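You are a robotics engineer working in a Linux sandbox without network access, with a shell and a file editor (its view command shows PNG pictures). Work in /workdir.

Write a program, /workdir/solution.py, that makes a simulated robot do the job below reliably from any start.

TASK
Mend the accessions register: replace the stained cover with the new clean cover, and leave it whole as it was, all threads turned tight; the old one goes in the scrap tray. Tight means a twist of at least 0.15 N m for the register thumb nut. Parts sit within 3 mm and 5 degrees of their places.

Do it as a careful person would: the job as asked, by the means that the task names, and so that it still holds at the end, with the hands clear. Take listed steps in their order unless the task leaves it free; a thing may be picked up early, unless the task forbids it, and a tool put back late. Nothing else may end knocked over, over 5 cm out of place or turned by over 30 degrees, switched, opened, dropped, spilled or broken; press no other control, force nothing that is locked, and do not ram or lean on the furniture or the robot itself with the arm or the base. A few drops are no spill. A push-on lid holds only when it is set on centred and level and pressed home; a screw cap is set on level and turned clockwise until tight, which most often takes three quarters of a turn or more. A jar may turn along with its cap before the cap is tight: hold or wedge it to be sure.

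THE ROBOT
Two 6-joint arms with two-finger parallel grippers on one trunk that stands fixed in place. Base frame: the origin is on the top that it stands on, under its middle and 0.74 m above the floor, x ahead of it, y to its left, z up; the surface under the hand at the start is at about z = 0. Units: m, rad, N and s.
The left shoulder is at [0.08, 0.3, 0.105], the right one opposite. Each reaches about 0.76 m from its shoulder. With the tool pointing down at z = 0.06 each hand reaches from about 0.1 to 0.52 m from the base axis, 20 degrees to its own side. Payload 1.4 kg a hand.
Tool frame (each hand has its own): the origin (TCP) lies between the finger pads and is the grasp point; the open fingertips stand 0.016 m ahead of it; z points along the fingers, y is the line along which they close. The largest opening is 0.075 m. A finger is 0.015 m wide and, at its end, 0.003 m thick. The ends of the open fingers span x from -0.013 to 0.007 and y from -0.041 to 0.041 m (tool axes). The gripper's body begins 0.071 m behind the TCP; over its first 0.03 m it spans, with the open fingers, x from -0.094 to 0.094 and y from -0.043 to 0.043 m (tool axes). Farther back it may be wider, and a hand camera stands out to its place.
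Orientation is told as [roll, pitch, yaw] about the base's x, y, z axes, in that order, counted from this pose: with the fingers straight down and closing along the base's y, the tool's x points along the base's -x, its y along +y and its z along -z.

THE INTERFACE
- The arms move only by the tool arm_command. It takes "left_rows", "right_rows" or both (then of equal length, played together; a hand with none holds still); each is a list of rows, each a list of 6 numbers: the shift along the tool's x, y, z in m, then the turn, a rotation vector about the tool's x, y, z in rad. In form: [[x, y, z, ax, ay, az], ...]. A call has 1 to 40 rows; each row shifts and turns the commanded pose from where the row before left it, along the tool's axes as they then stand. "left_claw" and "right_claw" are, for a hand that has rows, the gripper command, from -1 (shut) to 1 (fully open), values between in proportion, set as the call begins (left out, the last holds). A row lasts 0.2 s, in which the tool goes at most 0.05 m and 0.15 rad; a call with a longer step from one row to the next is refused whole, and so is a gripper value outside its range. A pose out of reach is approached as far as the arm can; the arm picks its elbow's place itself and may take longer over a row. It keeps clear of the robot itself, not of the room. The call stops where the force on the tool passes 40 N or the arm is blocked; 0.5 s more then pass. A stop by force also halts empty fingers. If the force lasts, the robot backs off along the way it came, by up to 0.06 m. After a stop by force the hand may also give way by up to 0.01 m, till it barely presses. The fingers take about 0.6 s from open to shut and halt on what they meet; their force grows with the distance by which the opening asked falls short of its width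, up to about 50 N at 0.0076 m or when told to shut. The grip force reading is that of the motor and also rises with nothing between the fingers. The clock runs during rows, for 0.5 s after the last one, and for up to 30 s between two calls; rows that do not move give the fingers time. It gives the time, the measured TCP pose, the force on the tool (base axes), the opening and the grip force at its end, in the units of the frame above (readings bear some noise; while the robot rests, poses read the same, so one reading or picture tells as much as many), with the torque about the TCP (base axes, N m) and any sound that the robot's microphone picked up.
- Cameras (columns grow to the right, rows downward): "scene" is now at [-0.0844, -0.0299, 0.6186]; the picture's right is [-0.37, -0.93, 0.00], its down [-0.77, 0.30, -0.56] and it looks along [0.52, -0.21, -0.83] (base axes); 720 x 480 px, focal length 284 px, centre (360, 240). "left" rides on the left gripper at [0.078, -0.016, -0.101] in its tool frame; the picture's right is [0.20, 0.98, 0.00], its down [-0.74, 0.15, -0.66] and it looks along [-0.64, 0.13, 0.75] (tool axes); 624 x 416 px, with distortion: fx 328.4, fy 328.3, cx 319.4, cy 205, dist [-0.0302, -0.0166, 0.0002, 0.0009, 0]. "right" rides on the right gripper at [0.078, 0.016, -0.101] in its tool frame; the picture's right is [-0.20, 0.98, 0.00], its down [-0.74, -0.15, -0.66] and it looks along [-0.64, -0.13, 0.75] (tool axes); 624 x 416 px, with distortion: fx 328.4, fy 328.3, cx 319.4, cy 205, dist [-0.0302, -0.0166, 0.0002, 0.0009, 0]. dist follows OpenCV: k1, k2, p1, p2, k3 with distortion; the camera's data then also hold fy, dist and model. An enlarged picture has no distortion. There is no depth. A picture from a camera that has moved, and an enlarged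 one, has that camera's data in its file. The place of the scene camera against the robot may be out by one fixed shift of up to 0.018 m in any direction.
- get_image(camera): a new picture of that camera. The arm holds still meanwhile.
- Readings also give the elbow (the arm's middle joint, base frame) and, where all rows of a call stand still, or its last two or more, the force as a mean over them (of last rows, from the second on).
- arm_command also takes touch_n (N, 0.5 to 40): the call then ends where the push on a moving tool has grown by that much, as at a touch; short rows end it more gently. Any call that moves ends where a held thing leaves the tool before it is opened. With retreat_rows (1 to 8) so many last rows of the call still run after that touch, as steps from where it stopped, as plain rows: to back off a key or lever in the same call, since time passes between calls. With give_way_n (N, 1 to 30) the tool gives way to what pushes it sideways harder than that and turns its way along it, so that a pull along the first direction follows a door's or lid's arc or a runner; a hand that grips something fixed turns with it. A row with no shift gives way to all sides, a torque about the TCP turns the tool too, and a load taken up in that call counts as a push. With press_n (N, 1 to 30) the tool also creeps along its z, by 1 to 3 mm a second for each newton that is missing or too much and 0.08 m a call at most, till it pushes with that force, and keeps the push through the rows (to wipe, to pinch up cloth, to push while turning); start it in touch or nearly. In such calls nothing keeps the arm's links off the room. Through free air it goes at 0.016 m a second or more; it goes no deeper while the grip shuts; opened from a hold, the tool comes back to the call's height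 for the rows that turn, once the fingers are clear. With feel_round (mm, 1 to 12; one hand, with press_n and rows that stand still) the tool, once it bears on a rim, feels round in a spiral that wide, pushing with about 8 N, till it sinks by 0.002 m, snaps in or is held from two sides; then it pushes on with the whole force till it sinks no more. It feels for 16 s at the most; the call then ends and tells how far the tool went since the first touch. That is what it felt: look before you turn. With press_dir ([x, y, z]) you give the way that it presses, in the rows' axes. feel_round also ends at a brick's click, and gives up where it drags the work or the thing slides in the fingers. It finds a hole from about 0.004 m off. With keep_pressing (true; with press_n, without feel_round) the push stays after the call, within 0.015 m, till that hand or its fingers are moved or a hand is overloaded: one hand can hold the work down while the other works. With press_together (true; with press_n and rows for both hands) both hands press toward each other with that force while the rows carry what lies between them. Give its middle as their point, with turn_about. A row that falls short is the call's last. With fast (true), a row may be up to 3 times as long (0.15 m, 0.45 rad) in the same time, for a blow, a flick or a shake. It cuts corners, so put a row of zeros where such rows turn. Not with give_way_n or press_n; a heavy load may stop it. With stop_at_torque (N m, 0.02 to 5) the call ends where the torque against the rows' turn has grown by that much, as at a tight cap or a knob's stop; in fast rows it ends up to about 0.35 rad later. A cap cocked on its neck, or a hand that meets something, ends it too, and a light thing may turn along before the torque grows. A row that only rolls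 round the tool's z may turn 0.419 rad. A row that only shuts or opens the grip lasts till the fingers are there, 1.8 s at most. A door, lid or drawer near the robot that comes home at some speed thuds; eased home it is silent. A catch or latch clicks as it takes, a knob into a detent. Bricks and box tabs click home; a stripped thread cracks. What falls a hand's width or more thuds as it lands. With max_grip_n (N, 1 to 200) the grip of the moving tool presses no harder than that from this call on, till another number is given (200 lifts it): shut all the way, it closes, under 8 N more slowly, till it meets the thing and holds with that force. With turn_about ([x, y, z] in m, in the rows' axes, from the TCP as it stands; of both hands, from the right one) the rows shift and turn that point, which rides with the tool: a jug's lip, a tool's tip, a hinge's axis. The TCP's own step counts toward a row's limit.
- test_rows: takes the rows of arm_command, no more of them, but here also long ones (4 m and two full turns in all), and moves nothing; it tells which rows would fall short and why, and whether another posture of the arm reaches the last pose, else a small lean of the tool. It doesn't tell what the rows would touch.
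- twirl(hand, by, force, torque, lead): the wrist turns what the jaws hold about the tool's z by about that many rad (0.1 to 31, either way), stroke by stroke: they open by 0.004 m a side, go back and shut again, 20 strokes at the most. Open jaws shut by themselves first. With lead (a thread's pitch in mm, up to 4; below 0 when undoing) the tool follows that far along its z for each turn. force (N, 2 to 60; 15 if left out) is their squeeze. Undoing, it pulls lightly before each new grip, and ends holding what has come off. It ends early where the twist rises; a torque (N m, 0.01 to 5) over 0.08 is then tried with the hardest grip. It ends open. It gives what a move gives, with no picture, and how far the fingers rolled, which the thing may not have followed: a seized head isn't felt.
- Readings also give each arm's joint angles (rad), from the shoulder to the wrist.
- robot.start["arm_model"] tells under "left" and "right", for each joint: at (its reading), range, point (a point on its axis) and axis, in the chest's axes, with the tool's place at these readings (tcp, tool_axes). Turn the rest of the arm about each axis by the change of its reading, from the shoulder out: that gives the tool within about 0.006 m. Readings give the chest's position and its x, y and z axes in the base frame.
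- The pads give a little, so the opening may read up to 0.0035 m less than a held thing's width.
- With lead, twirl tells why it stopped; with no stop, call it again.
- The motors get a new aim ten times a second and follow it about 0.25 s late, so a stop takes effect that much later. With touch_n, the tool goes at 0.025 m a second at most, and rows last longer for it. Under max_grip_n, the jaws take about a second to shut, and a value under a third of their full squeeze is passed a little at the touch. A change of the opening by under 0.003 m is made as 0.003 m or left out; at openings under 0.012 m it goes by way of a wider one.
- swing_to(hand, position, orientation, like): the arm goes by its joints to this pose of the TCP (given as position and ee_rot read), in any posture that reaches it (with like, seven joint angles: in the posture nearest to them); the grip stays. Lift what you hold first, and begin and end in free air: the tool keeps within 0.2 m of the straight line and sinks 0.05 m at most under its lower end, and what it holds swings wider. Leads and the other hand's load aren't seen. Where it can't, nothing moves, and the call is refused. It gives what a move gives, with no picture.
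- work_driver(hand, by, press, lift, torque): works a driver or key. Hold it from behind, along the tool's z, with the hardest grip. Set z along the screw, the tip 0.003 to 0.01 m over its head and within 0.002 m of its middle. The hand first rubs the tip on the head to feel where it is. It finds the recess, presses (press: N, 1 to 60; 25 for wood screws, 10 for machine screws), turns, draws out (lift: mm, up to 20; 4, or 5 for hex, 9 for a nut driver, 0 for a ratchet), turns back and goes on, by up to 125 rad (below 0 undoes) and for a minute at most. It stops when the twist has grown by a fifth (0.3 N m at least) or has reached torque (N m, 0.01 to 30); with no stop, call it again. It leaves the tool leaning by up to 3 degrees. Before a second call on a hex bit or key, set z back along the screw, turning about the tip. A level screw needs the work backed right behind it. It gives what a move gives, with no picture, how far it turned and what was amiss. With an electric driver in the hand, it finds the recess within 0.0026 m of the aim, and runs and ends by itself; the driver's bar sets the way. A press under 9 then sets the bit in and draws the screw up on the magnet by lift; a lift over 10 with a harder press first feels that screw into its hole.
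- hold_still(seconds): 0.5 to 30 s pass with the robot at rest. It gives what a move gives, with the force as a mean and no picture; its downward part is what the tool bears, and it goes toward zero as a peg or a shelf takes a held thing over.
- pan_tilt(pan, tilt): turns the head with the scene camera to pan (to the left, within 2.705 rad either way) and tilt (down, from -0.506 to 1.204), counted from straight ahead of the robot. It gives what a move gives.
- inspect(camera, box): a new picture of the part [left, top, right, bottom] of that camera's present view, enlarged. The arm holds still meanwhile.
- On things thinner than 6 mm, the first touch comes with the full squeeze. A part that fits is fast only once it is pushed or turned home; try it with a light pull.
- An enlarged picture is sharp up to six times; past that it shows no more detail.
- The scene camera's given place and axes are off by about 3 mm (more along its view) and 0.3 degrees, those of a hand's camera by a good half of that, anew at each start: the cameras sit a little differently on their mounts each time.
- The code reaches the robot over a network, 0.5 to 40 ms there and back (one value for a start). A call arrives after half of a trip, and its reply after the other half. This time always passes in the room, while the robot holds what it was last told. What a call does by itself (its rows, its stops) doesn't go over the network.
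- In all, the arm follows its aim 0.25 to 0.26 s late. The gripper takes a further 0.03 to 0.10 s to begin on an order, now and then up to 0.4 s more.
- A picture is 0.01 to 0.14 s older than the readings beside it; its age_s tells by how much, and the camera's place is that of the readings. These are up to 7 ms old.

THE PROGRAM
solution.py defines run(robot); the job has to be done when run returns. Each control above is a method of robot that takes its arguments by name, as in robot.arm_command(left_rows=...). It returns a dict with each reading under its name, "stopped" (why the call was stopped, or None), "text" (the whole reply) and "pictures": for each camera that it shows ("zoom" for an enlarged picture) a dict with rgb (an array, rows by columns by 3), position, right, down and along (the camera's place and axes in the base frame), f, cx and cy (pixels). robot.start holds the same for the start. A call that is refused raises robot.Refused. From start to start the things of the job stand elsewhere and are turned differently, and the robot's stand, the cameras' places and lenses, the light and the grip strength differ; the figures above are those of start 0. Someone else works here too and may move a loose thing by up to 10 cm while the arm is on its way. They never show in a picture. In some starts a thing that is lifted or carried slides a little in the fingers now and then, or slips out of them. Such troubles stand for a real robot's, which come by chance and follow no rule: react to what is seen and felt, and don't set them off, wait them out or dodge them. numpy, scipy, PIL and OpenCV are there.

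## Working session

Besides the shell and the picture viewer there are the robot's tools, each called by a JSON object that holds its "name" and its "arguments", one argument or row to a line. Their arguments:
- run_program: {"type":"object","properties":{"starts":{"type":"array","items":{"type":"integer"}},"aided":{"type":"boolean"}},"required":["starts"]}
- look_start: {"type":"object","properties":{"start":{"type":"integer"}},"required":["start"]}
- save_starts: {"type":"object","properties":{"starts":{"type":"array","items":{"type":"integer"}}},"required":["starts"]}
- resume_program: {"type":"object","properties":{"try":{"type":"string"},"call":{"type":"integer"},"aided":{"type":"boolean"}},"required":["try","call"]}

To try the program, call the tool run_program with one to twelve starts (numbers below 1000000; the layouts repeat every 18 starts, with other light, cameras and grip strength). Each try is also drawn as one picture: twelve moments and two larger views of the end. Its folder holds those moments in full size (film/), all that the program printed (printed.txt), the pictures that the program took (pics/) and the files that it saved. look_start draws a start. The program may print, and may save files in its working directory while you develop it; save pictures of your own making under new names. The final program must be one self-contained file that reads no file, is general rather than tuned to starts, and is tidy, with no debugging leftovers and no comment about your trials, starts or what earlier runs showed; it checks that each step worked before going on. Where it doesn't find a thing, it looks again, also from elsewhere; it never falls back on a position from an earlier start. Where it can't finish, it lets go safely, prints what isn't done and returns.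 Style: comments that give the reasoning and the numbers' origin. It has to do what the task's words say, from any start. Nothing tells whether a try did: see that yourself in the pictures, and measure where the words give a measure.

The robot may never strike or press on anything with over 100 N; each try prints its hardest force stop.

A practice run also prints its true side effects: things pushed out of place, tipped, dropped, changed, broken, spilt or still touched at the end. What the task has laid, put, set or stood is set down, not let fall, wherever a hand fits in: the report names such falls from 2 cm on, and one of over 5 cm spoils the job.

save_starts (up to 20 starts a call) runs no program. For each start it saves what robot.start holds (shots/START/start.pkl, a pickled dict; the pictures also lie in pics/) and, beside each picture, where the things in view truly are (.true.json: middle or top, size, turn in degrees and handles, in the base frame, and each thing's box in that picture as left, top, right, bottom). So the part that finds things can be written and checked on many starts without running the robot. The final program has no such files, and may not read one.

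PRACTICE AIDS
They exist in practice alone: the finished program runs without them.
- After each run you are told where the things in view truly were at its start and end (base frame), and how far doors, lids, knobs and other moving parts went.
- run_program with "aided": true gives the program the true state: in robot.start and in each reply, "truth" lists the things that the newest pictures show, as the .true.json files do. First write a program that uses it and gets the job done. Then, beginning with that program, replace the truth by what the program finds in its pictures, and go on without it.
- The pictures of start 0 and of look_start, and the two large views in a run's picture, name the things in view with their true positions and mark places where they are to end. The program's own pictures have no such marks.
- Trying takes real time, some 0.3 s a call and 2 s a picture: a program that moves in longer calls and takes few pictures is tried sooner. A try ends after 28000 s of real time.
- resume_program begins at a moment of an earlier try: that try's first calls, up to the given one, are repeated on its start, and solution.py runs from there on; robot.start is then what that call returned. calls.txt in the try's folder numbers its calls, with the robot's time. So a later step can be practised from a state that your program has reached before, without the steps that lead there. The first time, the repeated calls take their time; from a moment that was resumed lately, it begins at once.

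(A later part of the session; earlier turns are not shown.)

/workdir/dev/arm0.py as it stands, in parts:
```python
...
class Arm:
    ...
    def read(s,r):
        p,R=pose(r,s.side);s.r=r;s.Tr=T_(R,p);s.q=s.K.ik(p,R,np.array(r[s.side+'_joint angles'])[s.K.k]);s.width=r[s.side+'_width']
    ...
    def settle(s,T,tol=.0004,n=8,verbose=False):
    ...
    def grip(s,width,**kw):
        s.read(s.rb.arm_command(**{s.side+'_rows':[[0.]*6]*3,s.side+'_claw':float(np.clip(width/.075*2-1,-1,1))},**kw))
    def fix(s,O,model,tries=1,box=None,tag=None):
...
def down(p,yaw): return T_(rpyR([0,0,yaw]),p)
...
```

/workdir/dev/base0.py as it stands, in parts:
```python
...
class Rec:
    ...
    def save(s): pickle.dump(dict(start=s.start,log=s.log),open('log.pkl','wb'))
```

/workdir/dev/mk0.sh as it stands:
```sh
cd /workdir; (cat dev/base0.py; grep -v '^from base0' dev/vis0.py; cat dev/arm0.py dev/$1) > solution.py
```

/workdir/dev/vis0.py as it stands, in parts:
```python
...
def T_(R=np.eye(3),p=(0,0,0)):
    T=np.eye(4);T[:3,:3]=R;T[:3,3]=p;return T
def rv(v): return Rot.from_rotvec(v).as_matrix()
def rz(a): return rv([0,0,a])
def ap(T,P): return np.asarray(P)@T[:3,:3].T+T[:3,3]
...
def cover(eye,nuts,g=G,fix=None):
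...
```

```bash
cd /workdir; cut -c1-230 runs/010_start2/printed.txt | sed 's/None \[\]//' | paste - - | cut -c1-330 | head -90
```

```text
fix None 225 327 0.37 dp [ 6.1  3.  -1. ] w [ 2.73  0.05 -2.94] tcp in obj [-91.7 -42.7  36.8]	back 414.6 p [301.    108.681  58.779] q5 1.885 raw [  7.903 -17.078   9.991  -7.569  -1.602  10.531] F [4.07, -1.07, 0.64] M [0.06, 0.06, -0.07] w 0.0554 0.0 
    [([0.352, 0.022, 0.023], -86.0, 0), ([0.303, 0.11, 0.048], -58.0, 0)]	end 421.2 p [305.628 112.553  58.843] q5 -1.732 raw [ -1.681 -28.217  24.987 -19.025   1.025 -17.409] F [1.86, -1.88, 0.45] M [-0.27, -0.11, 0.08] w 0.0235 28.5 
    [([0.352, 0.022, 0.023], -85.0, 0), ([0.302, 0.11, 0.047], 78.0, 0)]	real 19.581468105316162
back 426.7 p [300.2   109.181  57.179] q5 1.886 raw [  8.494 -31.18   22.622 -25.621  -0.766   9.074] F [3.9, -0.98, 0.64] M [0.04, 0.02, -0.06] w 0.0547 0.1 	    [([0.352, 0.023, 0.023], -85.0, 0), ([0.302, 0.11, 0.047], 78.0, 0)]
end 432.9 p [304.528 112.653  57.643] q5 -1.726 raw [ -3.598 -24.651  18.685 -14.35    2.114 -23.4  ] F [2.67, -2.0, -0.08] M [-0.22, -0.17, 0.05] w 0.024 28.6 	    [([0.351, 0.023, 0.023], -85.0, 0), ([0.302, 0.11, 0.047], -144.0, 0)]
real 37.37961220741272	back 438.6 p [298.9   109.781  56.979] q5 1.887 raw [  7.276 -27.61   20.767 -29.806  -2.06    7.966] F [4.2, -1.13, 0.51] M [0.04, 0.01, -0.05] w 0.055 0.1 
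    [([0.351, 0.023, 0.023], -85.0, 0), ([0.302, 0.11, 0.047], -144.0, 0)]	end 444.9 p [303.828 113.053  57.043] q5 -1.734 raw [ -2.452 -21.971  16.288 -16.282   5.21  -15.343] F [2.17, -2.06, 0.52] M [-0.24, -0.14, 0.06] w 0.0235 28.5 
    [([0.351, 0.023, 0.023], -85.0, 0), ([0.301, 0.11, 0.046], -11.0, 0)]	real 56.42430329322815
back 450.4 p [298.2   109.981  57.779] q5 1.879 raw [  7.974 -23.857  21.978 -33.608  -0.365  16.607] F [3.96, -1.14, 0.73] M [0.05, 0.0, -0.02] w 0.0547 0.1 	    [([0.351, 0.024, 0.023], -85.0, 0), ([0.301, 0.11, 0.046], -11.0, 0)]
end 456.7 p [302.928 113.153  57.643] q5 -1.73 raw [ -4.111 -19.516  18.735 -22.218   5.873 -20.011] F [0.99, -2.1, 1.33] M [-0.2, -0.24, 0.05] w 0.024 28.4 	    [([0.35, 0.024, 0.023], -85.0, 0), ([0.3, 0.111, 0.045], 129.0, 0)]
real 74.29873180389404	back 462.2 p [300.    108.781  55.879] q5 1.877 raw [ 11.323 -26.073  17.064 -18.15    6.441  18.527] F [4.19, -1.24, 0.89] M [0.05, 0.04, 0.01] w 0.055 0.0 
    [([0.351, 0.024, 0.023], -85.0, 0), ([0.3, 0.111, 0.045], 129.0, 0)]	end 468.7 p [303.328 113.453  56.043] q5 -1.725 raw [ -3.626 -25.738  21.461 -23.398   3.96  -24.375] F [1.31, -1.67, -0.06] M [-0.23, -0.15, 0.05] w 0.024 27.9 
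    [([0.351, 0.024, 0.023], -85.0, 0), ([0.3, 0.111, 0.045], -97.0, 0)]	real 92.09312582015991
back 474.2 p [301.1   105.981  57.079] q5 1.892 raw [  4.899 -25.331  22.92  -17.259   7.072   2.704] F [3.98, -1.37, 0.62] M [0.04, 0.03, -0.06] w 0.055 0.1 	    [([0.351, 0.024, 0.023], -85.0, 0), ([0.3, 0.111, 0.045], -97.0, 0)]
end 480.5 p [305.128 114.353  56.743] q5 -1.723 raw [ -2.02  -23.73   22.942 -22.501  -4.547 -26.537] F [2.12, -0.82, 0.65] M [-0.14, -0.12, 0.06] w 0.0235 28.0 	    [([0.351, 0.024, 0.023], -85.0, 0), ([0.3, 0.111, 0.044], 45.0, 0)]
real 110.99649238586426	back 486.0 p [300.9   107.581  55.779] q5 1.882 raw [  7.77  -28.317  24.491 -21.738   3.811  12.908] F [3.94, -1.02, 0.73] M [0.05, 0.02, -0.02] w 0.0547 0.1 
    [([0.351, 0.024, 0.023], -85.0, 0), ([0.3, 0.111, 0.044], 44.0, 0)]	end 492.3 p [304.928 114.553  55.543] q5 -1.729 raw [ -0.252 -23.879  21.195 -22.149  -1.547 -20.856] F [1.69, -1.57, 0.75] M [-0.22, -0.19, 0.06] w 0.0242 28.8 
    [([0.351, 0.025, 0.023], -85.0, 0), ([0.3, 0.111, 0.044], -179.0, 0)]	real 130.3728928565979
back 497.8 p [302.1   107.581  55.379] q5 1.886 raw [  9.227 -23.776  19.762 -13.129   3.154   8.919] F [3.08, -1.02, 0.39] M [0.07, -0.02, -0.02] w 0.0552 0.0 	    [([0.351, 0.025, 0.023], -85.0, 0), ([0.3, 0.111, 0.044], -179.0, 0)]
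end 504.3 p [305.428 114.853  55.243] q5 -1.728 raw [  2.67  -24.825  23.827 -24.128   0.392 -21.998] F [1.39, -1.39, 0.65] M [-0.26, -0.19, 0.07] w 0.0235 28.6 	    [([0.351, 0.025, 0.023], -85.0, 0), ([0.301, 0.111, 0.043], -42.0, 0)]
real 152.24640774726868	back 509.8 p [302.8   109.081  54.779] q5 1.883 raw [ 14.44  -26.68   23.467 -18.522   2.576  12.382] F [3.96, -1.09, 0.73] M [0.06, -0.02, -0.05] w 0.0545 0.2 
    [([0.351, 0.025, 0.023], -85.0, 0), ([0.301, 0.111, 0.043], -42.0, 0)]	end 516.1 p [302.928 113.653  54.043] q5 -1.721 raw [ -4.132 -22.551  19.525 -22.568   4.124 -28.925] F [1.39, -2.57, 1.11] M [0.02, -0.02, 0.15] w 0.0238 27.6 
    [([0.351, 0.025, 0.023], -85.0, 0), ([0.301, 0.112, 0.042], 104.0, 0)]	real 173.9834988117218
grip 523.8 p [301.3   107.781  53.579] q5 1.886 raw [  9.503 -29.443  26.934 -19.128   2.526  10.443] F [3.42, -0.52, 0.6] M [-0.06, -0.06, -0.03] w 0.0242 25.7 	    [([0.351, 0.025, 0.023], -85.0, 0), ([0.301, 0.112, 0.042], 104.0, 0)]
step c 0.943 lag 0.012 527.4 p [301.415 111.066  51.426] q5 1.473 raw [ -4.094   8.644  -6.894  -7.444  17.754 -18.17 ] F [-5.45, 0.79, 0.16] M [0.06, -0.08, 0.19] w 0.0235 27.9 	    [([0.351, 0.025, 0.023], -85.0, 0), ([0.301, 0.112, 0.042], 96.0, 0)]
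step c 0.823 lag 0.022 528.7 p [300.915 110.866  51.226] q5 1.365 raw [ -4.094   8.644  -6.894  -7.444  17.754 -18.17 ] F [-5.01, 1.32, -0.29] M [0.02, -0.14, 0.24] w 0.0235 27.9 	    [([0.351, 0.025, 0.023], -85.0, 0), ([0.301, 0.112, 0.042], 90.0, 0)]
step c 0.703 lag 0.023 530.0 p [300.415 110.966  51.026] q5 1.247 raw [ -4.094   8.644  -6.894  -7.444  17.754 -18.17 ] F [-5.94, 1.13, -0.08] M [-0.01, -0.12, 0.22] w 0.0238 27.2 	    [([0.351, 0.025, 0.023], -85.0, 0), ([0.301, 0.112, 0.042], 84.0, 0)]
step c 0.583 lag 0.028 531.4 p [299.815 110.866  51.126] q5 1.137 raw [ -4.094   8.644  -6.894  -7.444  17.754 -18.17 ] F [-5.67, 1.08, 0.25] M [0.02, -0.17, 0.32] w 0.0235 27.4 	    [([0.352, 0.025, 0.023], -85.0, 0), ([0.301, 0.112, 0.042], 78.0, 0)]
step c 0.463 lag 0.033 532.8 p [299.415 111.066  51.026] q5 1.03 raw [ -4.094   8.644  -6.894  -7.444  17.754 -18.17 ] F [-5.41, 1.99, -0.11] M [-0.17, 0.02, 0.29] w 0.0235 27.3 	    [([0.352, 0.025, 0.023], -85.0, 0), ([0.302, 0.112, 0.042], 72.0, 0)]
step c 0.438 lag 0.026 534.1 p [299.515 111.266  50.926] q5 0.998 raw [ -4.094   8.644  -6.894  -7.444  17.754 -18.17 ] F [-5.77, 2.19, -0.08] M [-0.07, -0.07, 0.29] w 0.0235 27.6 	    [([0.352, 0.025, 0.023], -85.0, 0), ([0.302, 0.112, 0.042], 70.0, 0)]
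step c 0.413 lag 0.036 535.5 p [299.515 111.266  50.926] q5 0.984 raw [ -4.094   8.644  -6.894  -7.444  17.754 -18.17 ] F [-3.56, 1.63, -0.06] M [0.05, 0.03, 0.26] w 0.0235 27.7 	    [([0.352, 0.025, 0.023], -85.0, 0), ([0.302, 0.112, 0.042], 69.0, 0)]
step c 0.388 lag 0.034 536.8 p [299.415 111.366  50.826] q5 0.96 raw [ -4.094   8.644  -6.894  -7.444  17.754 -18.17 ] F [-4.85, 1.72, -0.05] M [0.0, -0.04, 0.27] w 0.0235 27.0 	    [([0.352, 0.025, 0.023], -85.0, 0), ([0.302, 0.112, 0.042], 68.0, 0)]
step c 0.363 lag 0.033 538.2 p [299.415 111.466  50.826] q5 0.936 raw [ -4.094   8.644  -6.894  -7.444  17.754 -18.17 ] F [-4.8, 1.53, 0.14] M [-0.09, 0.04, 0.28] w 0.0235 27.6 	    [([0.352, 0.025, 0.023], -85.0, 0), ([0.302, 0.112, 0.042], 66.0, 0)]
step c 0.338 lag 0.031 539.5 p [299.715 111.766  50.726] q5 0.909 raw [ -4.094   8.644  -6.894  -7.444  17.754 -18.17 ] F [-5.9, 2.4, 0.08] M [0.05, -0.11, 0.3] w 0.0235 27.7 	    [([0.352, 0.026, 0.023], -85.0, 0), ([0.303, 0.113, 0.042], 65.0, 0)]
step c 0.313 lag 0.041 540.9 p [299.815 111.766  50.726] q5 0.896 raw [ -4.094   8.644  -6.894  -7.444  17.754 -18.17 ] F [-3.8, 1.9, -0.08] M [0.02, 0.07, 0.3] w 0.0235 27.4 	    [([0.352, 0.026, 0.023], -85.0, 0), ([0.303, 0.113, 0.042], 64.0, 0)]
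step c 0.288 lag 0.037 542.2 p [299.615 111.866  50.726] q5 0.869 raw [ -4.094   8.644  -6.894  -7.444  17.754 -18.17 ] F [-4.22, 2.13, -0.08] M [-0.01, 0.07, 0.29] w 0.0235 27.5 	    [([0.352, 0.026, 0.023], -85.0, 0), ([0.303, 0.113, 0.042], 63.0, 0)]
step c 0.263 lag 0.037 543.6 p [299.715 111.866  50.626] q5 0.846 raw [ -4.094   8.644  -6.894  -7.444  17.754 -18.17 ] F [-5.39, 2.89, -0.09] M [0.0, -0.09, 0.3] w 0.0238 27.6 	    [([0.352, 0.026, 0.023], -85.0, 0), ([0.303, 0.113, 0.042], 62.0, 0)]
step c 0.238 lag 0.043 544.9 p [299.815 111.866  50.726] q5 0.829 raw [ -4.094   8.644  -6.894  -7.444  17.754 -18.17 ] F [-3.63, 1.24, 0.22] M [0.08, 0.04, 0.28] w 0.0238 27.2 	    [([0.352, 0.026, 0.023], -85.0, 0), ([0.303, 0.113, 0.042], 61.0, 0)]
step c 0.213 lag 0.038 546.2 p [300.015 112.066  50.726] q5 0.801 raw [ -4.094   8.644  -6.894  -7.444  17.754 -18.17 ] F [-4.26, 2.15, 0.12] M [0.03, 0.06, 0.3] w 0.0238 27.3 	    [([0.353, 0.026, 0.023], -85.0, 0), ([0.303, 0.113, 0.042], 59.0, 0)]
step c 0.188 lag 0.044 547.6 p [299.915 112.166  50.626] q5 0.784 raw [ -4.094   8.644  -6.894  -7.444  17.754 -18.17 ] F [-3.89, 1.38, 0.22] M [0.05, -0.03, 0.32] w 0.0238 27.6 	    [([0.353, 0.026, 0.023], -85.0, 0), ([0.303, 0.113, 0.042], 58.0, 0)]
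step c 0.163 lag 0.043 549.0 p [299.815 112.366  50.626] q5 0.759 raw [ -4.094   8.644  -6.894  -7.444  17.754 -18.17 ] F [-4.23, 1.44, -0.14] M [0.08, 0.03, 0.3] w 0.0238 27.5 	    [([0.353, 0.026, 0.023], -85.0, 0), ([0.303, 0.113, 0.042], 57.0, 0)]
step c 0.138 lag 0.038 550.3 p [299.715 113.066  50.626] q5 0.731 raw [ -4.094   8.644  -6.894  -7.444  17.754 -18.17 ] F [-5.84, 2.88, 0.15] M [-0.04, -0.05, 0.32] w 0.0238 27.0 	    [([0.353, 0.026, 0.023], -85.0, 0), ([0.304, 0.113, 0.042], 55.0, 0)]
step c 0.113 lag 0.044 551.7 p [299.915 113.066  50.626] q5 0.714 raw [ -4.094   8.644  -6.894  -7.444  17.754 -18.17 ] F [-3.68, 1.53, -0.13] M [0.12, 0.05, 0.31] w 0.0238 27.4 	    [([0.353, 0.026, 0.023], -85.0, 0), ([0.304, 0.113, 0.042], 55.0, 0)]
step c 0.088 lag 0.044 553.0 p [299.915 113.066  50.626] q5 0.691 raw [ -4.094   8.644  -6.894  -7.444  17.754 -18.17 ] F [-3.45, 1.47, 0.02] M [0.11, 0.05, 0.32] w 0.0238 27.5 	    [([0.353, 0.026, 0.023], -85.0, 0), ([0.304, 0.113, 0.042], 53.0, 0)]
step c 0.063 lag 0.040 554.4 p [299.915 113.166  50.526] q5 0.665 raw [ -4.094   8.644  -6.894  -7.444  17.754 -18.17 ] F [-4.23, 2.63, -0.2] M [0.04, 0.05, 0.31] w 0.0238 27.5 	    [([0.353, 0.026, 0.023], -85.0, 0), ([0.304, 0.113, 0.042], 52.0, 0)]
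step c 0.038 lag 0.046 555.7 p [299.915 113.266  50.426] q5 0.648 raw [ -4.094   8.644  -6.894  -7.444  17.754 -18.17 ] F [-3.19, 2.29, 0.02] M [0.03, 0.09, 0.36] w 0.0238 27.9 	    [([0.353, 0.026, 0.023], -85.0, 0), ([0.304, 0.113, 0.042], 51.0, 0)]
step c 0.013 lag 0.045 557.0 p [299.815 113.466  50.526] q5 0.624 raw [ -4.094   8.644  -6.894  -7.444  17.754 -18.17 ] F [-3.75, 2.45, -0.29] M [0.0, 0.08, 0.31] w 0.0238 27.4 	    [([0.353, 0.026, 0.023], -85.0, 0), ([0.304, 0.113, 0.042], 51.0, 0)]
step c -0.012 lag 0.043 558.4 p [299.915 113.566  50.426] q5 0.6 raw [ -4.094   8.644  -6.894  -7.444  17.754 -18.17 ] F [-3.74, 2.68, -0.07] M [-0.01, 0.09, 0.29] w 0.0238 28.0 	    [([0.353, 0.026, 0.023], -85.0, 0), ([0.304, 0.113, 0.042], 50.0, 0)]
step c -0.037 lag 0.039 559.7 p [299.715 113.566  50.026] q5 0.574 raw [ -4.094   8.644  -6.894  -7.444  17.754 -18.17 ] F [-4.57, 2.52, 0.07] M [0.0, 0.06, 0.28] w 0.0238 28.2 	    [([0.353, 0.026, 0.023], -85.0, 0), ([0.304, 0.113, 0.042], 49.0, 0)]
step c -0.062 lag 0.045 561.1 p [299.815 113.666  50.026] q5 0.557 raw [ -4.094   8.644  -6.894  -7.444  17.754 -18.17 ] F [-3.52, 2.2, -0.13] M [-0.03, 0.03, 0.33] w 0.024 28.3 	    [([0.353, 0.026, 0.023], -85.0, 0), ([0.304, 0.113, 0.042], 48.0, 0)]
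step c -0.087 lag 0.040 562.5 p [300.015 113.766  50.026] q5 0.53 raw [ -4.094   8.644  -6.894  -7.444  17.754 -18.17 ] F [-3.45, 2.8, 0.14] M [0.03, 0.1, 0.27] w 0.024 28.8 	    [([0.353, 0.026, 0.023], -86.0, 0), ([0.304, 0.113, 0.042], 48.0, 0)]
    [([0.353, 0.026, 0.023], -85.0, 0), ([0.304, 0.113, 0.042], 48.0, 0)]	
```

```bash
cd /workdir; ls runs; tail -2 runs/010_start2/calls.txt; python3 - <<'E'
import pickle
L=pickle.load(open('runs/010_start2/log.pkl','rb'))
keys=set()
for l in L['log']:
    keys|=set(l['r'])
    for line in l['r']['text'].split('\n'):
        if ':' not in line or any(w in line for w in ('sound','heard','crack','click','thud')): print(l['name'],l['r'].get('time'),line[:150])
print(keys)
E
```

```text
002_start1
003_start2
004_start2
005_start2
006_start2
006_start7
007_start2
008_start2
009_start2
010_start2
413 563.8 s arm_command
414 563.8 s inspect
get_image None taken
inspect None 2.55 times; it has an f, cx and cy of its own
inspect None 2.55 times; it has an f, cx and cy of its own
inspect None 2.55 times; it has an f, cx and cy of its own
inspect None 2.55 times; it has an f, cx and cy of its own
inspect None 2.55 times; it has an f, cx and cy of its own
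inspect None 2.55 times; it has an f, cx and cy of its own
inspect None 2.55 times; it has an f, cx and cy of its own
inspect None 2.55 times; it has an f, cx and cy of its own
inspect None 2.55 times; it has an f, cx and cy of its own
inspect None 2.55 times; it has an f, cx and cy of its own
inspect None 2.55 times; it has an f, cx and cy of its own
inspect None 2.55 times; it has an f, cx and cy of its own
inspect None 2.55 times; it has an f, cx and cy of its own
inspect None 2.55 times; it has an f, cx and cy of its own
inspect None 2.55 times; it has an f, cx and cy of its own
inspect None 2.55 times; it has an f, cx and cy of its own
inspect None 2.55 times; it has an f, cx and cy of its own
inspect None 2.55 times; it has an f, cx and cy of its own
inspect None 2.55 times; it has an f, cx and cy of its own
inspect None 2.55 times; it has an f, cx and cy of its own
inspect None 2.55 times; it has an f, cx and cy of its own
inspect None 2.55 times; it has an f, cx and cy of its own
inspect None 2.55 times; it has an f, cx and cy of its own
inspect None 2.55 times; it has an f, cx and cy of its own
inspect None 2.55 times; it has an f, cx and cy of its own
inspect None 2.55 times; it has an f, cx and cy of its own
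inspect None 2.55 times; it has an f, cx and cy of its own
inspect None 2.55 times; it has an f, cx and cy of its own
inspect None 2.55 times; it has an f, cx and cy of its own
inspect None 2.55 times; it has an f, cx and cy of its own
inspect None 2.55 times; it has an f, cx and cy of its own
inspect None 2.55 times; it has an f, cx and cy of its own
inspect None 2.55 times; it has an f, cx and cy of its own
inspect None 2.55 times; it has an f, cx and cy of its own
inspect None 2.55 times; it has an f, cx and cy of its own
inspect None 2.55 times; it has an f, cx and cy of its own
inspect None 2.55 times; it has an f, cx and cy of its own
inspect None 2.55 times; it has an f, cx and cy of its own
inspect None 2.55 times; it has an f, cx and cy of its own
inspect None 2.55 times; it has an f, cx and cy of its own
inspect None 2.55 times; it has an f, cx and cy of its own
inspect None 2.55 times; it has an f, cx and cy of its own
inspect None 2.55 times; it has an f, cx and cy of its own
inspect None 2.55 times; it has an f, cx and cy of its own
inspect None 2.55 times; it has an f, cx and cy of its own
inspect None 2.55 times; it has an f, cx and cy of its own
inspect None 2.55 times; it has an f, cx and cy of its own
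{'left_position', '2.55 times; it has an f, cx and cy of its own', 'left_gripper_force', 'left_width', 'right_ee_rot', 'right_width', 'stopped', "left joints allow a turn about the tool's z of", 'truth', 'left_elbow', 'left_moment', 'left_ee_rot', 'right_joint angles', 'right_mean force', 'time', 'right_still pressing with', 'left_mean force', 'left_joint angles', 'text', 'taken', 'pictures', 'right_gripper_force', 'right_wrist_force', 'right_elbow', 'chest axes', 'right_position', 'right_moment', 'left_wrist_force', 'chest position', 'head pan, tilt'}
```

```bash
cd /workdir; cat > dev/e8.py <<'E'
def run(robot):
    np.set_printoptions(precision=3,suppress=True,linewidth=200)
    rb=Rec(robot)
    try: go(rb)
    finally: rb.save()
def go(rb):
    a=Arm(rb,'left');O=T_(rz(np.radians(-85.3)),[.353,.026,.022]);reg=lambda eye:cover(eye,True);known=set(rb.start)
    a.Re=rv(np.radians([3,0.2,-2.6]));a.dp=np.array([.004,.003,-.002])
    def yaw(): R=a.Tr[:3,:3];return np.arctan2(-R[1,0],-R[0,0])
    def show(tag):
        r=a.r;t=[t['yaw'] for t in rb.inspect(camera='left',box=[200,60,440,220])['truth'] if 'nut' in t['name'] or 'acc' in t['name']]
        print(tag,'hand %.1f'%np.degrees(yaw()),'truth',t,'Mz',r['left_moment'][2],'F',r.get('left_mean force'),'g',r['left_gripper_force'],r['stopped'],{k:r[k] for k in r if k not in known and not k.startswith(('left','right'))},flush=True)
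    def steps(n,d,tag):
        c=yaw()
        for k in range(n):
            c-=d;a.read(rb.arm_command(left_rows=[[0,0,0,0,0,d/2]]*2+[[0.]*6]*2));show(f'{tag} lag {yaw()-c:.3f}')
            if 'crack' in a.r['text']: break
    known|={'time','left_position','chest axes','chest position','head pan, tilt'}
    a.grip(0,max_grip_n=200);show('grip')
    steps(9,-.15,'undo')
    for tq in (.15,.1):
        a.read(rb.arm_command(left_rows=[[0,0,0,0,0,.06]]*25,stop_at_torque=tq));show(f'stop {tq}')
    steps(min(20,int((yaw()+2.6)/.15)),.15,'more')
    a.grip(.055);a.slack*=0
    T=a.T;a.line(T_(p=[0,0,.03])@T)
    at=lambda z,y:down(ap(O,[-.091,.0423,z]),y)
    a.line(at(.06,-1.8));a.fix(O,reg);a.line(at(.0325,-1.8),step=.01);a.fix(O,reg);a.settle(at(.0325,-1.8),tol=.001,n=3)
    a.grip(0);show('grip1');steps(10,-.1,'undo1');steps(14,.1,'do1')
E
bash dev/mk0.sh e8.py
```

```text
(no output)
```

{"name": "resume_program", "arguments": {
  "try": "010_start2",
  "call": 414,
  "aided": true
}}

```text
start 2: the program ran to its end; ended at 652 s after 123 calls; force stops 0; side effects: register old is still touched; register nut1 is still touched; picture: runs/011_start2/film.png
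truly, at the start (base frame, m): accessions register middle [0.347, 0.01, 0.023], turned -85.0 degrees; clean cover middle [0.299, 0.289, 0.007], turned 69.0 degrees; register thumb nut middle [0.297, 0.097, 0.042], turned -85.0 degrees; register thumb nut middle [0.38, 0.105, 0.042], turned -85.0 degrees; stained cover middle [0.347, 0.01, 0.029], turned -85.0 degrees; scrap tray top [0.34, -0.28, 0.004], turned -90.0 degrees; scrap tray middle [0.34, -0.28, 0.012], turned -90.0 degrees; register leaflet middle [0.604, 0.128, 0.133], turned -91.0 degrees
truly, at the end (base frame, m): accessions register middle [0.356, 0.031, 0.023], turned -87.0 degrees; clean cover middle [0.299, 0.289, 0.007], turned 69.0 degrees; register thumb nut middle [0.309, 0.12, 0.042], turned -10.0 degrees; register thumb nut middle [0.393, 0.125, 0.042], turned -113.0 degrees; stained cover middle [0.357, 0.032, 0.029], turned -87.0 degrees; scrap tray top [0.34, -0.28, 0.004], turned -90.0 degrees; register leaflet middle [0.604, 0.128, 0.133], turned -91.0 degrees; scrap tray middle [0.34, -0.28, 0.012], turned -90.0 degrees
40.2  40.5]
grip1 hand -103.3 truth [-87.0, -11.0, -91.0] Mz -0.01 F [-2.49, 2.49, -0.34] g 50.0 None {}
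undo1 lag -0.041 hand -99.9 truth [-87.0, -11.0, -88.0] Mz -0.09 F [-0.62, 3.42, 0.11] g 49.7 None {}
undo1 lag -0.041 hand -94.2 truth [-87.0, -11.0, -83.0] Mz -0.11 F [-2.14, 3.38, 0.26] g 49.5 None {}
undo1 lag -0.045 hand -88.7 truth [-87.0, -10.0, -77.0] Mz -0.09 F [-1.67, 3.58, 0.24] g 49.3 None {}
undo1 lag -0.044 hand -82.9 truth [-87.0, -10.0, -71.0] Mz -0.09 F [-1.47, 3.43, 0.26] g 49.7 None {}
undo1 lag -0.045 hand -77.2 truth [-87.0, -10.0, -65.0] Mz -0.07 F [-1.12, 2.76, 0.02] g 49.8 None {}
undo1 lag -0.041 hand -71.3 truth [-87.0, -10.0, -59.0] Mz -0.08 F [-2.0, 3.34, 0.21] g 49.8 None {}
undo1 lag -0.037 hand -65.3 truth [-87.0, -10.0, -53.0] Mz -0.1 F [-3.13, 3.87, -0.18] g 49.9 None {}
undo1 lag -0.039 hand -59.7 truth [-87.0, -10.0, -47.0] Mz -0.04 F [-2.41, 3.66, -0.09] g 49.7 None {}
undo1 lag -0.037 hand -53.9 truth [-87.0, -10.0, -41.0] Mz -0.1 F [-2.17, 3.9, -0.09] g 49.8 None {}
undo1 lag -0.037 hand -48.1 truth [-87.0, -10.0, -35.0] Mz -0.08 F [-2.14, 3.53, 0.18] g 49.5 None {}
do1 lag 0.048 hand -51.1 truth [-87.0, -10.0, -38.0] Mz 0.08 F [-1.83, 1.43, -0.03] g 49.7 None {}
do1 lag 0.052 hand -56.6 truth [-87.0, -10.0, -44.0] Mz 0.06 F [0.37, 1.1, -0.02] g 50.4 None {}
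do1 lag 0.056 hand -62.1 truth [-87.0, -10.0, -49.0] Mz 0.04 F [2.28, 0.49, 0.79] g 50.0 None {}
do1 lag 0.046 hand -68.4 truth [-87.0, -10.0, -56.0] Mz 0.04 F [5.27, -1.97, 4.86] g 50.0 None {}
do1 lag 0.055 hand -73.6 truth [-87.0, -10.0, -61.0] Mz 0.09 F [4.01, -1.64, 5.05] g 50.0 None {}
do1 lag 0.044 hand -80.0 truth [-87.0, -10.0, -68.0] Mz 0.1 F [5.93, -2.83, 5.13] g 49.8 None {}
do1 lag 0.049 hand -85.4 truth [-87.0, -10.0, -73.0] Mz 0.07 F [5.04, -2.39, 5.32] g 50.1 None {}
do1 lag 0.059 hand -90.6 truth [-87.0, -10.0, -78.0] Mz 0.06 F [4.87, -1.99, 4.86] g 50.1 None {}
do1 lag 0.059 hand -96.3 truth [-87.0, -10.0, -84.0] Mz 0.08 F [3.87, -2.01, 5.04] g 50.2 None {}
do1 lag 0.058 hand -102.1 truth [-87.0, -10.0, -90.0] Mz 0.04 F [3.81, -2.45, 4.29] g 50.0 None {}
do1 lag 0.055 hand -108.0 truth [-87.0, -10.0, -96.0] Mz 0.04 F [4.39, -1.63, 4.64] g 50.0 None {}
do1 lag 0.056 hand -113.7 truth [-87.0, -10.0, -102.0] Mz 0.04 F [3.27, -1.87, 3.81] g 49.9 None {}
do1 lag 0.056 hand -119.4 truth [-87.0, -10.0, -108.0] Mz 0.07 F [4.0, -2.3, 4.75] g 49.9 None {}
do1 lag 0.065 hand -124.6 truth [-87.0, -10.0, -113.0] Mz 0.06 F [4.24, -1.59, 4.68] g 49.8 None {}
```

```bash
cd /workdir; cut -c1-200 runs/011_start2/printed.txt
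```

```text
grip hand -4.5 truth [-85.0, 48.0, -85.0] Mz 0.07 F [-2.91, 2.53, -0.41] g 49.8 None {}
undo lag -0.069 hand 0.1 truth [-85.0, 48.0, -85.0] Mz -0.24 F [0.2, 2.21, 1.75] g 50.0 None {}
undo lag -0.082 hand 8.0 truth [-85.0, 50.0, -85.0] Mz -0.32 F [3.67, 0.74, 3.42] g 50.0 None {}
undo lag -0.081 hand 16.6 truth [-85.0, 58.0, -85.0] Mz -0.33 F [4.31, 0.43, 3.8] g 49.6 None {}
undo lag -0.080 hand 25.3 truth [-85.0, 67.0, -85.0] Mz -0.27 F [4.33, 1.21, 3.77] g 50.3 None {}
undo lag -0.074 hand 34.2 truth [-85.0, 76.0, -85.0] Mz -0.27 F [4.4, 1.11, 4.64] g 49.9 None {}
undo lag -0.069 hand 43.1 truth [-85.0, 85.0, -85.0] Mz -0.22 F [3.65, 1.75, 4.17] g 49.5 None {}
undo lag -0.065 hand 51.9 truth [-85.0, 94.0, -85.0] Mz -0.2 F [3.14, 1.94, 4.71] g 50.2 None {}
undo lag -0.069 hand 60.3 truth [-85.0, 102.0, -85.0] Mz -0.19 F [2.14, 2.83, 4.37] g 50.3 None {}
undo lag -0.058 hand 69.5 truth [-85.0, 111.0, -85.0] Mz -0.14 F [1.18, 1.59, 5.13] g 50.2 None {}
stop 0.15 hand 55.3 truth [-85.0, 97.0, -85.0] Mz -0.01 F None g 50.0 stopped in row 6 (left hand): the torque grew by the amount asked; the commanded pose is now the measured one {'stopped in row 6 (
stop 0.1 hand 53.2 truth [-85.0, 95.0, -85.0] Mz -0.11 F None g 50.5 stopped in row 3 (left hand): the torque grew by the amount asked; the commanded pose is now the measured one {'stopped in row 3 (l
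more lag 0.078 hand 49.1 truth [-85.0, 92.0, -85.0] Mz 0.21 F [-3.11, 0.12, -1.95] g 49.7 None {}
more lag 0.074 hand 40.3 truth [-85.0, 83.0, -85.0] Mz 0.31 F [-4.13, 0.48, -2.21] g 49.9 None {}
more lag 0.074 hand 31.7 truth [-85.0, 75.0, -85.0] Mz 0.27 F [-4.84, 1.66, -2.59] g 49.9 None {}
more lag 0.079 hand 23.4 truth [-86.0, 66.0, -85.0] Mz 0.32 F [-4.88, 1.72, -2.77] g 50.3 None {}
more lag 0.092 hand 15.5 truth [-86.0, 59.0, -85.0] Mz 0.38 F [-3.92, 1.53, -2.91] g 50.1 None {}
more lag 0.093 hand 7.0 truth [-86.0, 50.0, -85.0] Mz 0.44 F [-4.09, 1.39, -2.97] g 50.8 None {}
more lag 0.097 hand -1.4 truth [-86.0, 42.0, -85.0] Mz 0.39 F [-4.46, 1.31, -3.5] g 50.1 None {}
more lag 0.101 hand -9.7 truth [-86.0, 34.0, -85.0] Mz 0.42 F [-3.96, 1.49, -3.7] g 50.5 None {}
more lag 0.105 hand -18.1 truth [-86.0, 26.0, -86.0] Mz 0.5 F [-4.04, 1.22, -3.48] g 49.6 None {}
more lag 0.114 hand -26.2 truth [-86.0, 18.0, -86.0] Mz 0.56 F [-3.56, 0.82, -2.76] g 50.5 None {}
more lag 0.112 hand -34.9 truth [-86.0, 10.0, -86.0] Mz 0.59 F [-3.27, 1.83, -3.21] g 49.9 None {}
more lag 0.117 hand -43.2 truth [-86.0, 3.0, -86.0] Mz 0.62 F [-3.59, 2.2, -3.17] g 50.3 None {}
more lag 0.120 hand -51.6 truth [-87.0, -4.0, -86.0] Mz 0.65 F [-2.73, 1.64, -3.07] g 50.4 None {}
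more lag 0.100 hand -61.4 truth [-87.0, -6.0, -87.0] Mz 0.54 F [-0.88, 0.18, -3.1] g 49.8 None {}
more lag 0.066 hand -71.9 truth [-87.0, -7.0, -87.0] Mz 0.18 F [0.8, -2.8, -1.01] g 50.5 None {}
more lag 0.089 hand -79.2 truth [-87.0, -7.0, -87.0] Mz 0.39 F [2.25, -3.83, 1.97] g 49.9 None {}
more lag 0.113 hand -86.4 truth [-87.0, -9.0, -87.0] Mz 0.57 F [2.11, -4.65, 2.09] g 49.9 None {}
more lag 0.099 hand -95.8 truth [-88.0, -10.0, -87.0] Mz 0.47 F [1.05, -3.64, 1.03] g 50.1 None {}
more lag 0.078 hand -105.6 truth [-88.0, -11.0, -87.0] Mz 0.34 F [1.8, -4.73, 1.73] g 49.7 None {}
more lag 0.041 hand -116.3 truth [-89.0, -12.0, -89.0] Mz -0.02 F [0.7, -4.71, 1.54] g 35.0 stopped in row 4 (left hand): the held thing left the tool; the commanded pose is now the measured one {'sto
fix None 98 327 0.48 dp [ 4.8 -5.5 -8.3] w [ 3.4   4.82 -1.46] tcp in obj [-86.7  42.8  45.8]
fix None 111 327 0.61 dp [ 6.3  1.6 -2. ] w [ 2.72  3.32 -0.61] tcp in obj [-96.8  40.2  40.5]
grip1 hand -103.3 truth [-87.0, -11.0, -91.0] Mz -0.01 F [-2.49, 2.49, -0.34] g 50.0 None {}
undo1 lag -0.041 hand -99.9 truth [-87.0, -11.0, -88.0] Mz -0.09 F [-0.62, 3.42, 0.11] g 49.7 None {}
undo1 lag -0.041 hand -94.2 truth [-87.0, -11.0, -83.0] Mz -0.11 F [-2.14, 3.38, 0.26] g 49.5 None {}
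undo1 lag -0.045 hand -88.7 truth [-87.0, -10.0, -77.0] Mz -0.09 F [-1.67, 3.58, 0.24] g 49.3 None {}
undo1 lag -0.044 hand -82.9 truth [-87.0, -10.0, -71.0] Mz -0.09 F [-1.47, 3.43, 0.26] g 49.7 None {}
undo1 lag -0.045 hand -77.2 truth [-87.0, -10.0, -65.0] Mz -0.07 F [-1.12, 2.76, 0.02] g 49.8 None {}
undo1 lag -0.041 hand -71.3 truth [-87.0, -10.0, -59.0] Mz -0.08 F [-2.0, 3.34, 0.21] g 49.8 None {}
undo1 lag -0.037 hand -65.3 truth [-87.0, -10.0, -53.0] Mz -0.1 F [-3.13, 3.87, -0.18] g 49.9 None {}
undo1 lag -0.039 hand -59.7 truth [-87.0, -10.0, -47.0] Mz -0.04 F [-2.41, 3.66, -0.09] g 49.7 None {}
undo1 lag -0.037 hand -53.9 truth [-87.0, -10.0, -41.0] Mz -0.1 F [-2.17, 3.9, -0.09] g 49.8 None {}
undo1 lag -0.037 hand -48.1 truth [-87.0, -10.0, -35.0] Mz -0.08 F [-2.14, 3.53, 0.18] g 49.5 None {}
do1 lag 0.048 hand -51.1 truth [-87.0, -10.0, -38.0] Mz 0.08 F [-1.83, 1.43, -0.03] g 49.7 None {}
do1 lag 0.052 hand -56.6 truth [-87.0, -10.0, -44.0] Mz 0.06 F [0.37, 1.1, -0.02] g 50.4 None {}
do1 lag 0.056 hand -62.1 truth [-87.0, -10.0, -49.0] Mz 0.04 F [2.28, 0.49, 0.79] g 50.0 None {}
do1 lag 0.046 hand -68.4 truth [-87.0, -10.0, -56.0] Mz 0.04 F [5.27, -1.97, 4.86] g 50.0 None {}
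do1 lag 0.055 hand -73.6 truth [-87.0, -10.0, -61.0] Mz 0.09 F [4.01, -1.64, 5.05] g 50.0 None {}
do1 lag 0.044 hand -80.0 truth [-87.0, -10.0, -68.0] Mz 0.1 F [5.93, -2.83, 5.13] g 49.8 None {}
do1 lag 0.049 hand -85.4 truth [-87.0, -10.0, -73.0] Mz 0.07 F [5.04, -2.39, 5.32] g 50.1 None {}
do1 lag 0.059 hand -90.6 truth [-87.0, -10.0, -78.0] Mz 0.06 F [4.87, -1.99, 4.86] g 50.1 None {}
do1 lag 0.059 hand -96.3 truth [-87.0, -10.0, -84.0] Mz 0.08 F [3.87, -2.01, 5.04] g 50.2 None {}
do1 lag 0.058 hand -102.1 truth [-87.0, -10.0, -90.0] Mz 0.04 F [3.81, -2.45, 4.29] g 50.0 None {}
do1 lag 0.055 hand -108.0 truth [-87.0, -10.0, -96.0] Mz 0.04 F [4.39, -1.63, 4.64] g 50.0 None {}
do1 lag 0.056 hand -113.7 truth [-87.0, -10.0, -102.0] Mz 0.04 F [3.27, -1.87, 3.81] g 49.9 None {}
do1 lag 0.056 hand -119.4 truth [-87.0, -10.0, -108.0] Mz 0.07 F [4.0, -2.3, 4.75] g 49.9 None {}
do1 lag 0.065 hand -124.6 truth [-87.0, -10.0, -113.0] Mz 0.06 F [4.24, -1.59, 4.68] g 49.8 None {}
```

```bash
cd /workdir; grep -A1 -E '^  b[0-9]+' runs/007_start2/printed.txt | grep -v '^--' | paste - - | sed -E 's/p \[[^]]*\] //' | cut -c1-300; grep -E "mb nut" runs/007_start2/printed.txt | tail -12 | cut -c1-200; grep -iE "crack|sound" runs/011_start2/printed.txt | head; grep -E "^stop|left the tool" runs/011_start2/printed.txt | cut -c150-600
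```

```text
  b1 q [ 0.834  0.192  1.885  1.022  1.535 -1.169] raw [ -9.216  16.328 -13.838   4.964  15.797  17.469] F [-3.77, 3.19, 0.19] M [-0.12, -0.09, -0.08] w 0.0238 37.7 None	[('gister', [0.347, 0.011, 0.023], -85.0, 0), ('mb nut', [0.297, 0.098, 0.042], -83.0, 0), ('mb nut', [0.381, 0.106, 0.042], -85.0
  b2 q [ 0.832  0.192  1.881  1.018  1.537 -1.133] raw [ -9.48  -31.915   4.311 -21.905  15.78   24.865] F [0.01, -1.4, -0.26] M [0.18, 0.33, -0.14] w 0.0238 37.6 None	[('gister', [0.347, 0.011, 0.023], -85.0, 0), ('mb nut', [0.297, 0.098, 0.042], -81.0, 0), ('mb nut', [0.381, 0.106, 0.042], -85.0, 
  b3 q [ 0.831  0.198  1.876  1.015  1.538 -1.079] raw [-10.085   2.265 -19.153 -22.474  15.253  15.597] F [-3.79, 3.31, 0.3] M [0.04, 0.09, -0.1] w 0.0238 38.1 None	[('gister', [0.347, 0.011, 0.023], -85.0, 0), ('mb nut', [0.297, 0.098, 0.043], -77.0, 0), ('mb nut', [0.381, 0.106, 0.042], -85.0, 0)
  b4 q [ 0.829  0.215  1.858  1.032  1.538 -1.05 ] raw [-11.396  11.299  -8.056   0.     13.5    15.315] F [-4.67, 3.52, 0.08] M [-0.04, -0.05, -0.08] w 0.0238 37.8 None	[('gister', [0.347, 0.011, 0.023], -85.0, 0), ('mb nut', [0.297, 0.098, 0.043], -76.0, 0), ('mb nut', [0.381, 0.106, 0.042], -85.0
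  b5 q [ 0.827  0.211  1.859  1.025  1.538 -1.022] raw [-13.1   -33.03   27.204 -24.159  14.828  24.264] F [2.03, -3.87, 1.29] M [0.19, 0.19, -0.07] w 0.0238 37.8 None	[('gister', [0.347, 0.011, 0.023], -85.0, 0), ('mb nut', [0.297, 0.098, 0.043], -74.0, 0), ('mb nut', [0.381, 0.106, 0.042], -85.0, 
  b6 q [ 0.823  0.211  1.857  1.017  1.538 -0.973] raw [-13.015 -33.597 -21.424 -22.246  15.948  21.588] F [-0.54, -0.45, -4.12] M [0.21, 0.28, -0.11] w 0.0238 38.1 None	[('gister', [0.347, 0.011, 0.023], -85.0, 0), ('mb nut', [0.297, 0.098, 0.043], -71.0, 0), ('mb nut', [0.381, 0.106, 0.042], -85.0
  b7 q [ 0.82   0.226  1.845  1.029  1.538 -0.935] raw [-12.96   16.776 -15.629   7.313  17.04   18.594] F [-3.91, 2.91, -0.12] M [-0.06, 0.02, -0.08] w 0.0238 37.9 None	[('gister', [0.347, 0.011, 0.023], -85.0, 0), ('mb nut', [0.297, 0.098, 0.043], -68.0, 0), ('mb nut', [0.381, 0.106, 0.042], -85.0
  b8 q [ 0.816  0.223  1.841  1.025  1.538 -0.901] raw [-12.28  -29.119 -18.831 -18.316  18.297  18.788] F [-0.83, -0.55, -1.86] M [0.16, 0.29, -0.08] w 0.0238 37.6 None	[('gister', [0.347, 0.011, 0.023], -85.0, 0), ('mb nut', [0.297, 0.098, 0.043], -66.0, 0), ('mb nut', [0.381, 0.106, 0.042], -85.0
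  b9 q [ 0.813  0.236  1.832  1.028  1.539 -0.856] raw [-11.526  17.378 -16.055 -21.995  19.094  10.402] F [-5.09, 3.44, 0.2] M [-0.09, -0.11, -0.07] w 0.0238 37.8 None	[('gister', [0.347, 0.011, 0.023], -85.0, 0), ('mb nut', [0.297, 0.098, 0.043], -63.0, 0), ('mb nut', [0.381, 0.106, 0.042], -85.0,
  b10 q [ 0.811  0.234  1.829  1.026  1.54  -0.832] raw [-12.156 -29.247 -19.969 -22.317  19.422  16.495] F [-1.3, -0.2, -2.4] M [0.09, 0.33, -0.04] w 0.0238 38.0 None	[('gister', [0.347, 0.012, 0.023], -85.0, 0), ('mb nut', [0.297, 0.098, 0.043], -62.0, 0), ('mb nut', [0.381, 0.106, 0.042], -85.0, 
  b11 q [ 0.808  0.248  1.817  1.037  1.541 -0.789] raw [-13.056  15.283 -13.996   6.73   19.212  14.775] F [-4.75, 2.76, 0.18] M [-0.06, -0.02, -0.02] w 0.0238 38.0 None	[('gister', [0.348, 0.012, 0.023], -85.0, 0), ('mb nut', [0.297, 0.098, 0.043], -59.0, 0), ('mb nut', [0.381, 0.106, 0.042], -85.
  b12 q [ 0.803  0.246  1.816  1.032  1.539 -0.762] raw [-12.864 -31.456  24.001 -19.125  20.922  21.87 ] F [1.03, -3.66, 1.58] M [0.15, 0.28, -0.12] w 0.0238 37.8 None	[('gister', [0.348, 0.012, 0.023], -85.0, 0), ('mb nut', [0.297, 0.098, 0.043], -57.0, 0), ('mb nut', [0.381, 0.106, 0.042], -85.0,
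  b13 q [ 0.798  0.247  1.813  1.028  1.54  -0.718] raw [-11.449 -22.225 -22.367 -16.109  22.679  21.996] F [-0.87, -0.83, -2.28] M [0.03, 0.33, -0.07] w 0.0238 37.5 None	[('gister', [0.348, 0.012, 0.023], -85.0, 0), ('mb nut', [0.297, 0.098, 0.043], -54.0, 0), ('mb nut', [0.381, 0.106, 0.042], -85.
[('gister', [0.348, 0.012, 0.023], -85.0, 0), ('mb nut', [0.298, 0.099, 0.043], 100.0, 0), ('mb nut', [0.381, 0.106, 0.042], -85.0, 0)]
[('gister', [0.348, 0.013, 0.023], -85.0, 0), ('mb nut', [0.298, 0.1, 0.044], -75.0, 0), ('mb nut', [0.381, 0.107, 0.042], -85.0, 0)]
[('gister', [0.348, 0.014, 0.023], -85.0, 0), ('mb nut', [0.298, 0.1, 0.044], 108.0, 0), ('mb nut', [0.382, 0.108, 0.042], -85.0, 0)]
[('gister', [0.348, 0.014, 0.023], -85.0, 0), ('mb nut', [0.298, 0.101, 0.045], -70.0, 0), ('mb nut', [0.382, 0.109, 0.042], -85.0, 0)]
[('gister', [0.349, 0.015, 0.023], -85.0, 0), ('mb nut', [0.299, 0.102, 0.045], 111.0, 0), ('mb nut', [0.382, 0.109, 0.042], -85.0, 0)]
[('gister', [0.349, 0.016, 0.023], -85.0, 0), ('mb nut', [0.299, 0.103, 0.046], -68.0, 0), ('mb nut', [0.383, 0.11, 0.042], -85.0, 0)]
[('gister', [0.349, 0.016, 0.023], -85.0, 0), ('mb nut', [0.299, 0.103, 0.046], 112.0, 0), ('mb nut', [0.383, 0.111, 0.042], -85.0, 0)]
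[('gister', [0.349, 0.017, 0.023], -85.0, 0), ('mb nut', [0.3, 0.104, 0.047], -66.0, 0), ('mb nut', [0.383, 0.111, 0.042], -85.0, 0)]
[('gister', [0.35, 0.017, 0.023], -85.0, 0), ('mb nut', [0.3, 0.105, 0.047], 117.0, 0), ('mb nut', [0.384, 0.112, 0.042], -85.0, 0)]
[('gister', [0.35, 0.018, 0.023], -85.0, 0), ('mb nut', [0.3, 0.105, 0.048], -61.0, 0), ('mb nut', [0.384, 0.112, 0.042], -85.0, 0)]
[('gister', [0.35, 0.019, 0.023], -85.0, 0), ('mb nut', [0.3, 0.106, 0.048], 122.0, 0), ('mb nut', [0.384, 0.113, 0.042], -85.0, 0)]
[('gister', [0.35, 0.019, 0.023], -85.0, 0), ('mb nut', [0.301, 0.106, 0.049], -55.0, 0), ('mb nut', [0.384, 0.113, 0.042], -85.0, 0)]
d pose is now the measured one {'stopped in row 6 (left hand)': 'the torque grew by the amount asked; the commanded pose is now the measured one'}
 pose is now the measured one {'stopped in row 3 (left hand)': 'the torque grew by the amount asked; the commanded pose is now the measured one'}
l; the commanded pose is now the measured one {'stopped in row 4 (left hand)': 'the held thing left the tool; the commanded pose is now the measured one'}
```

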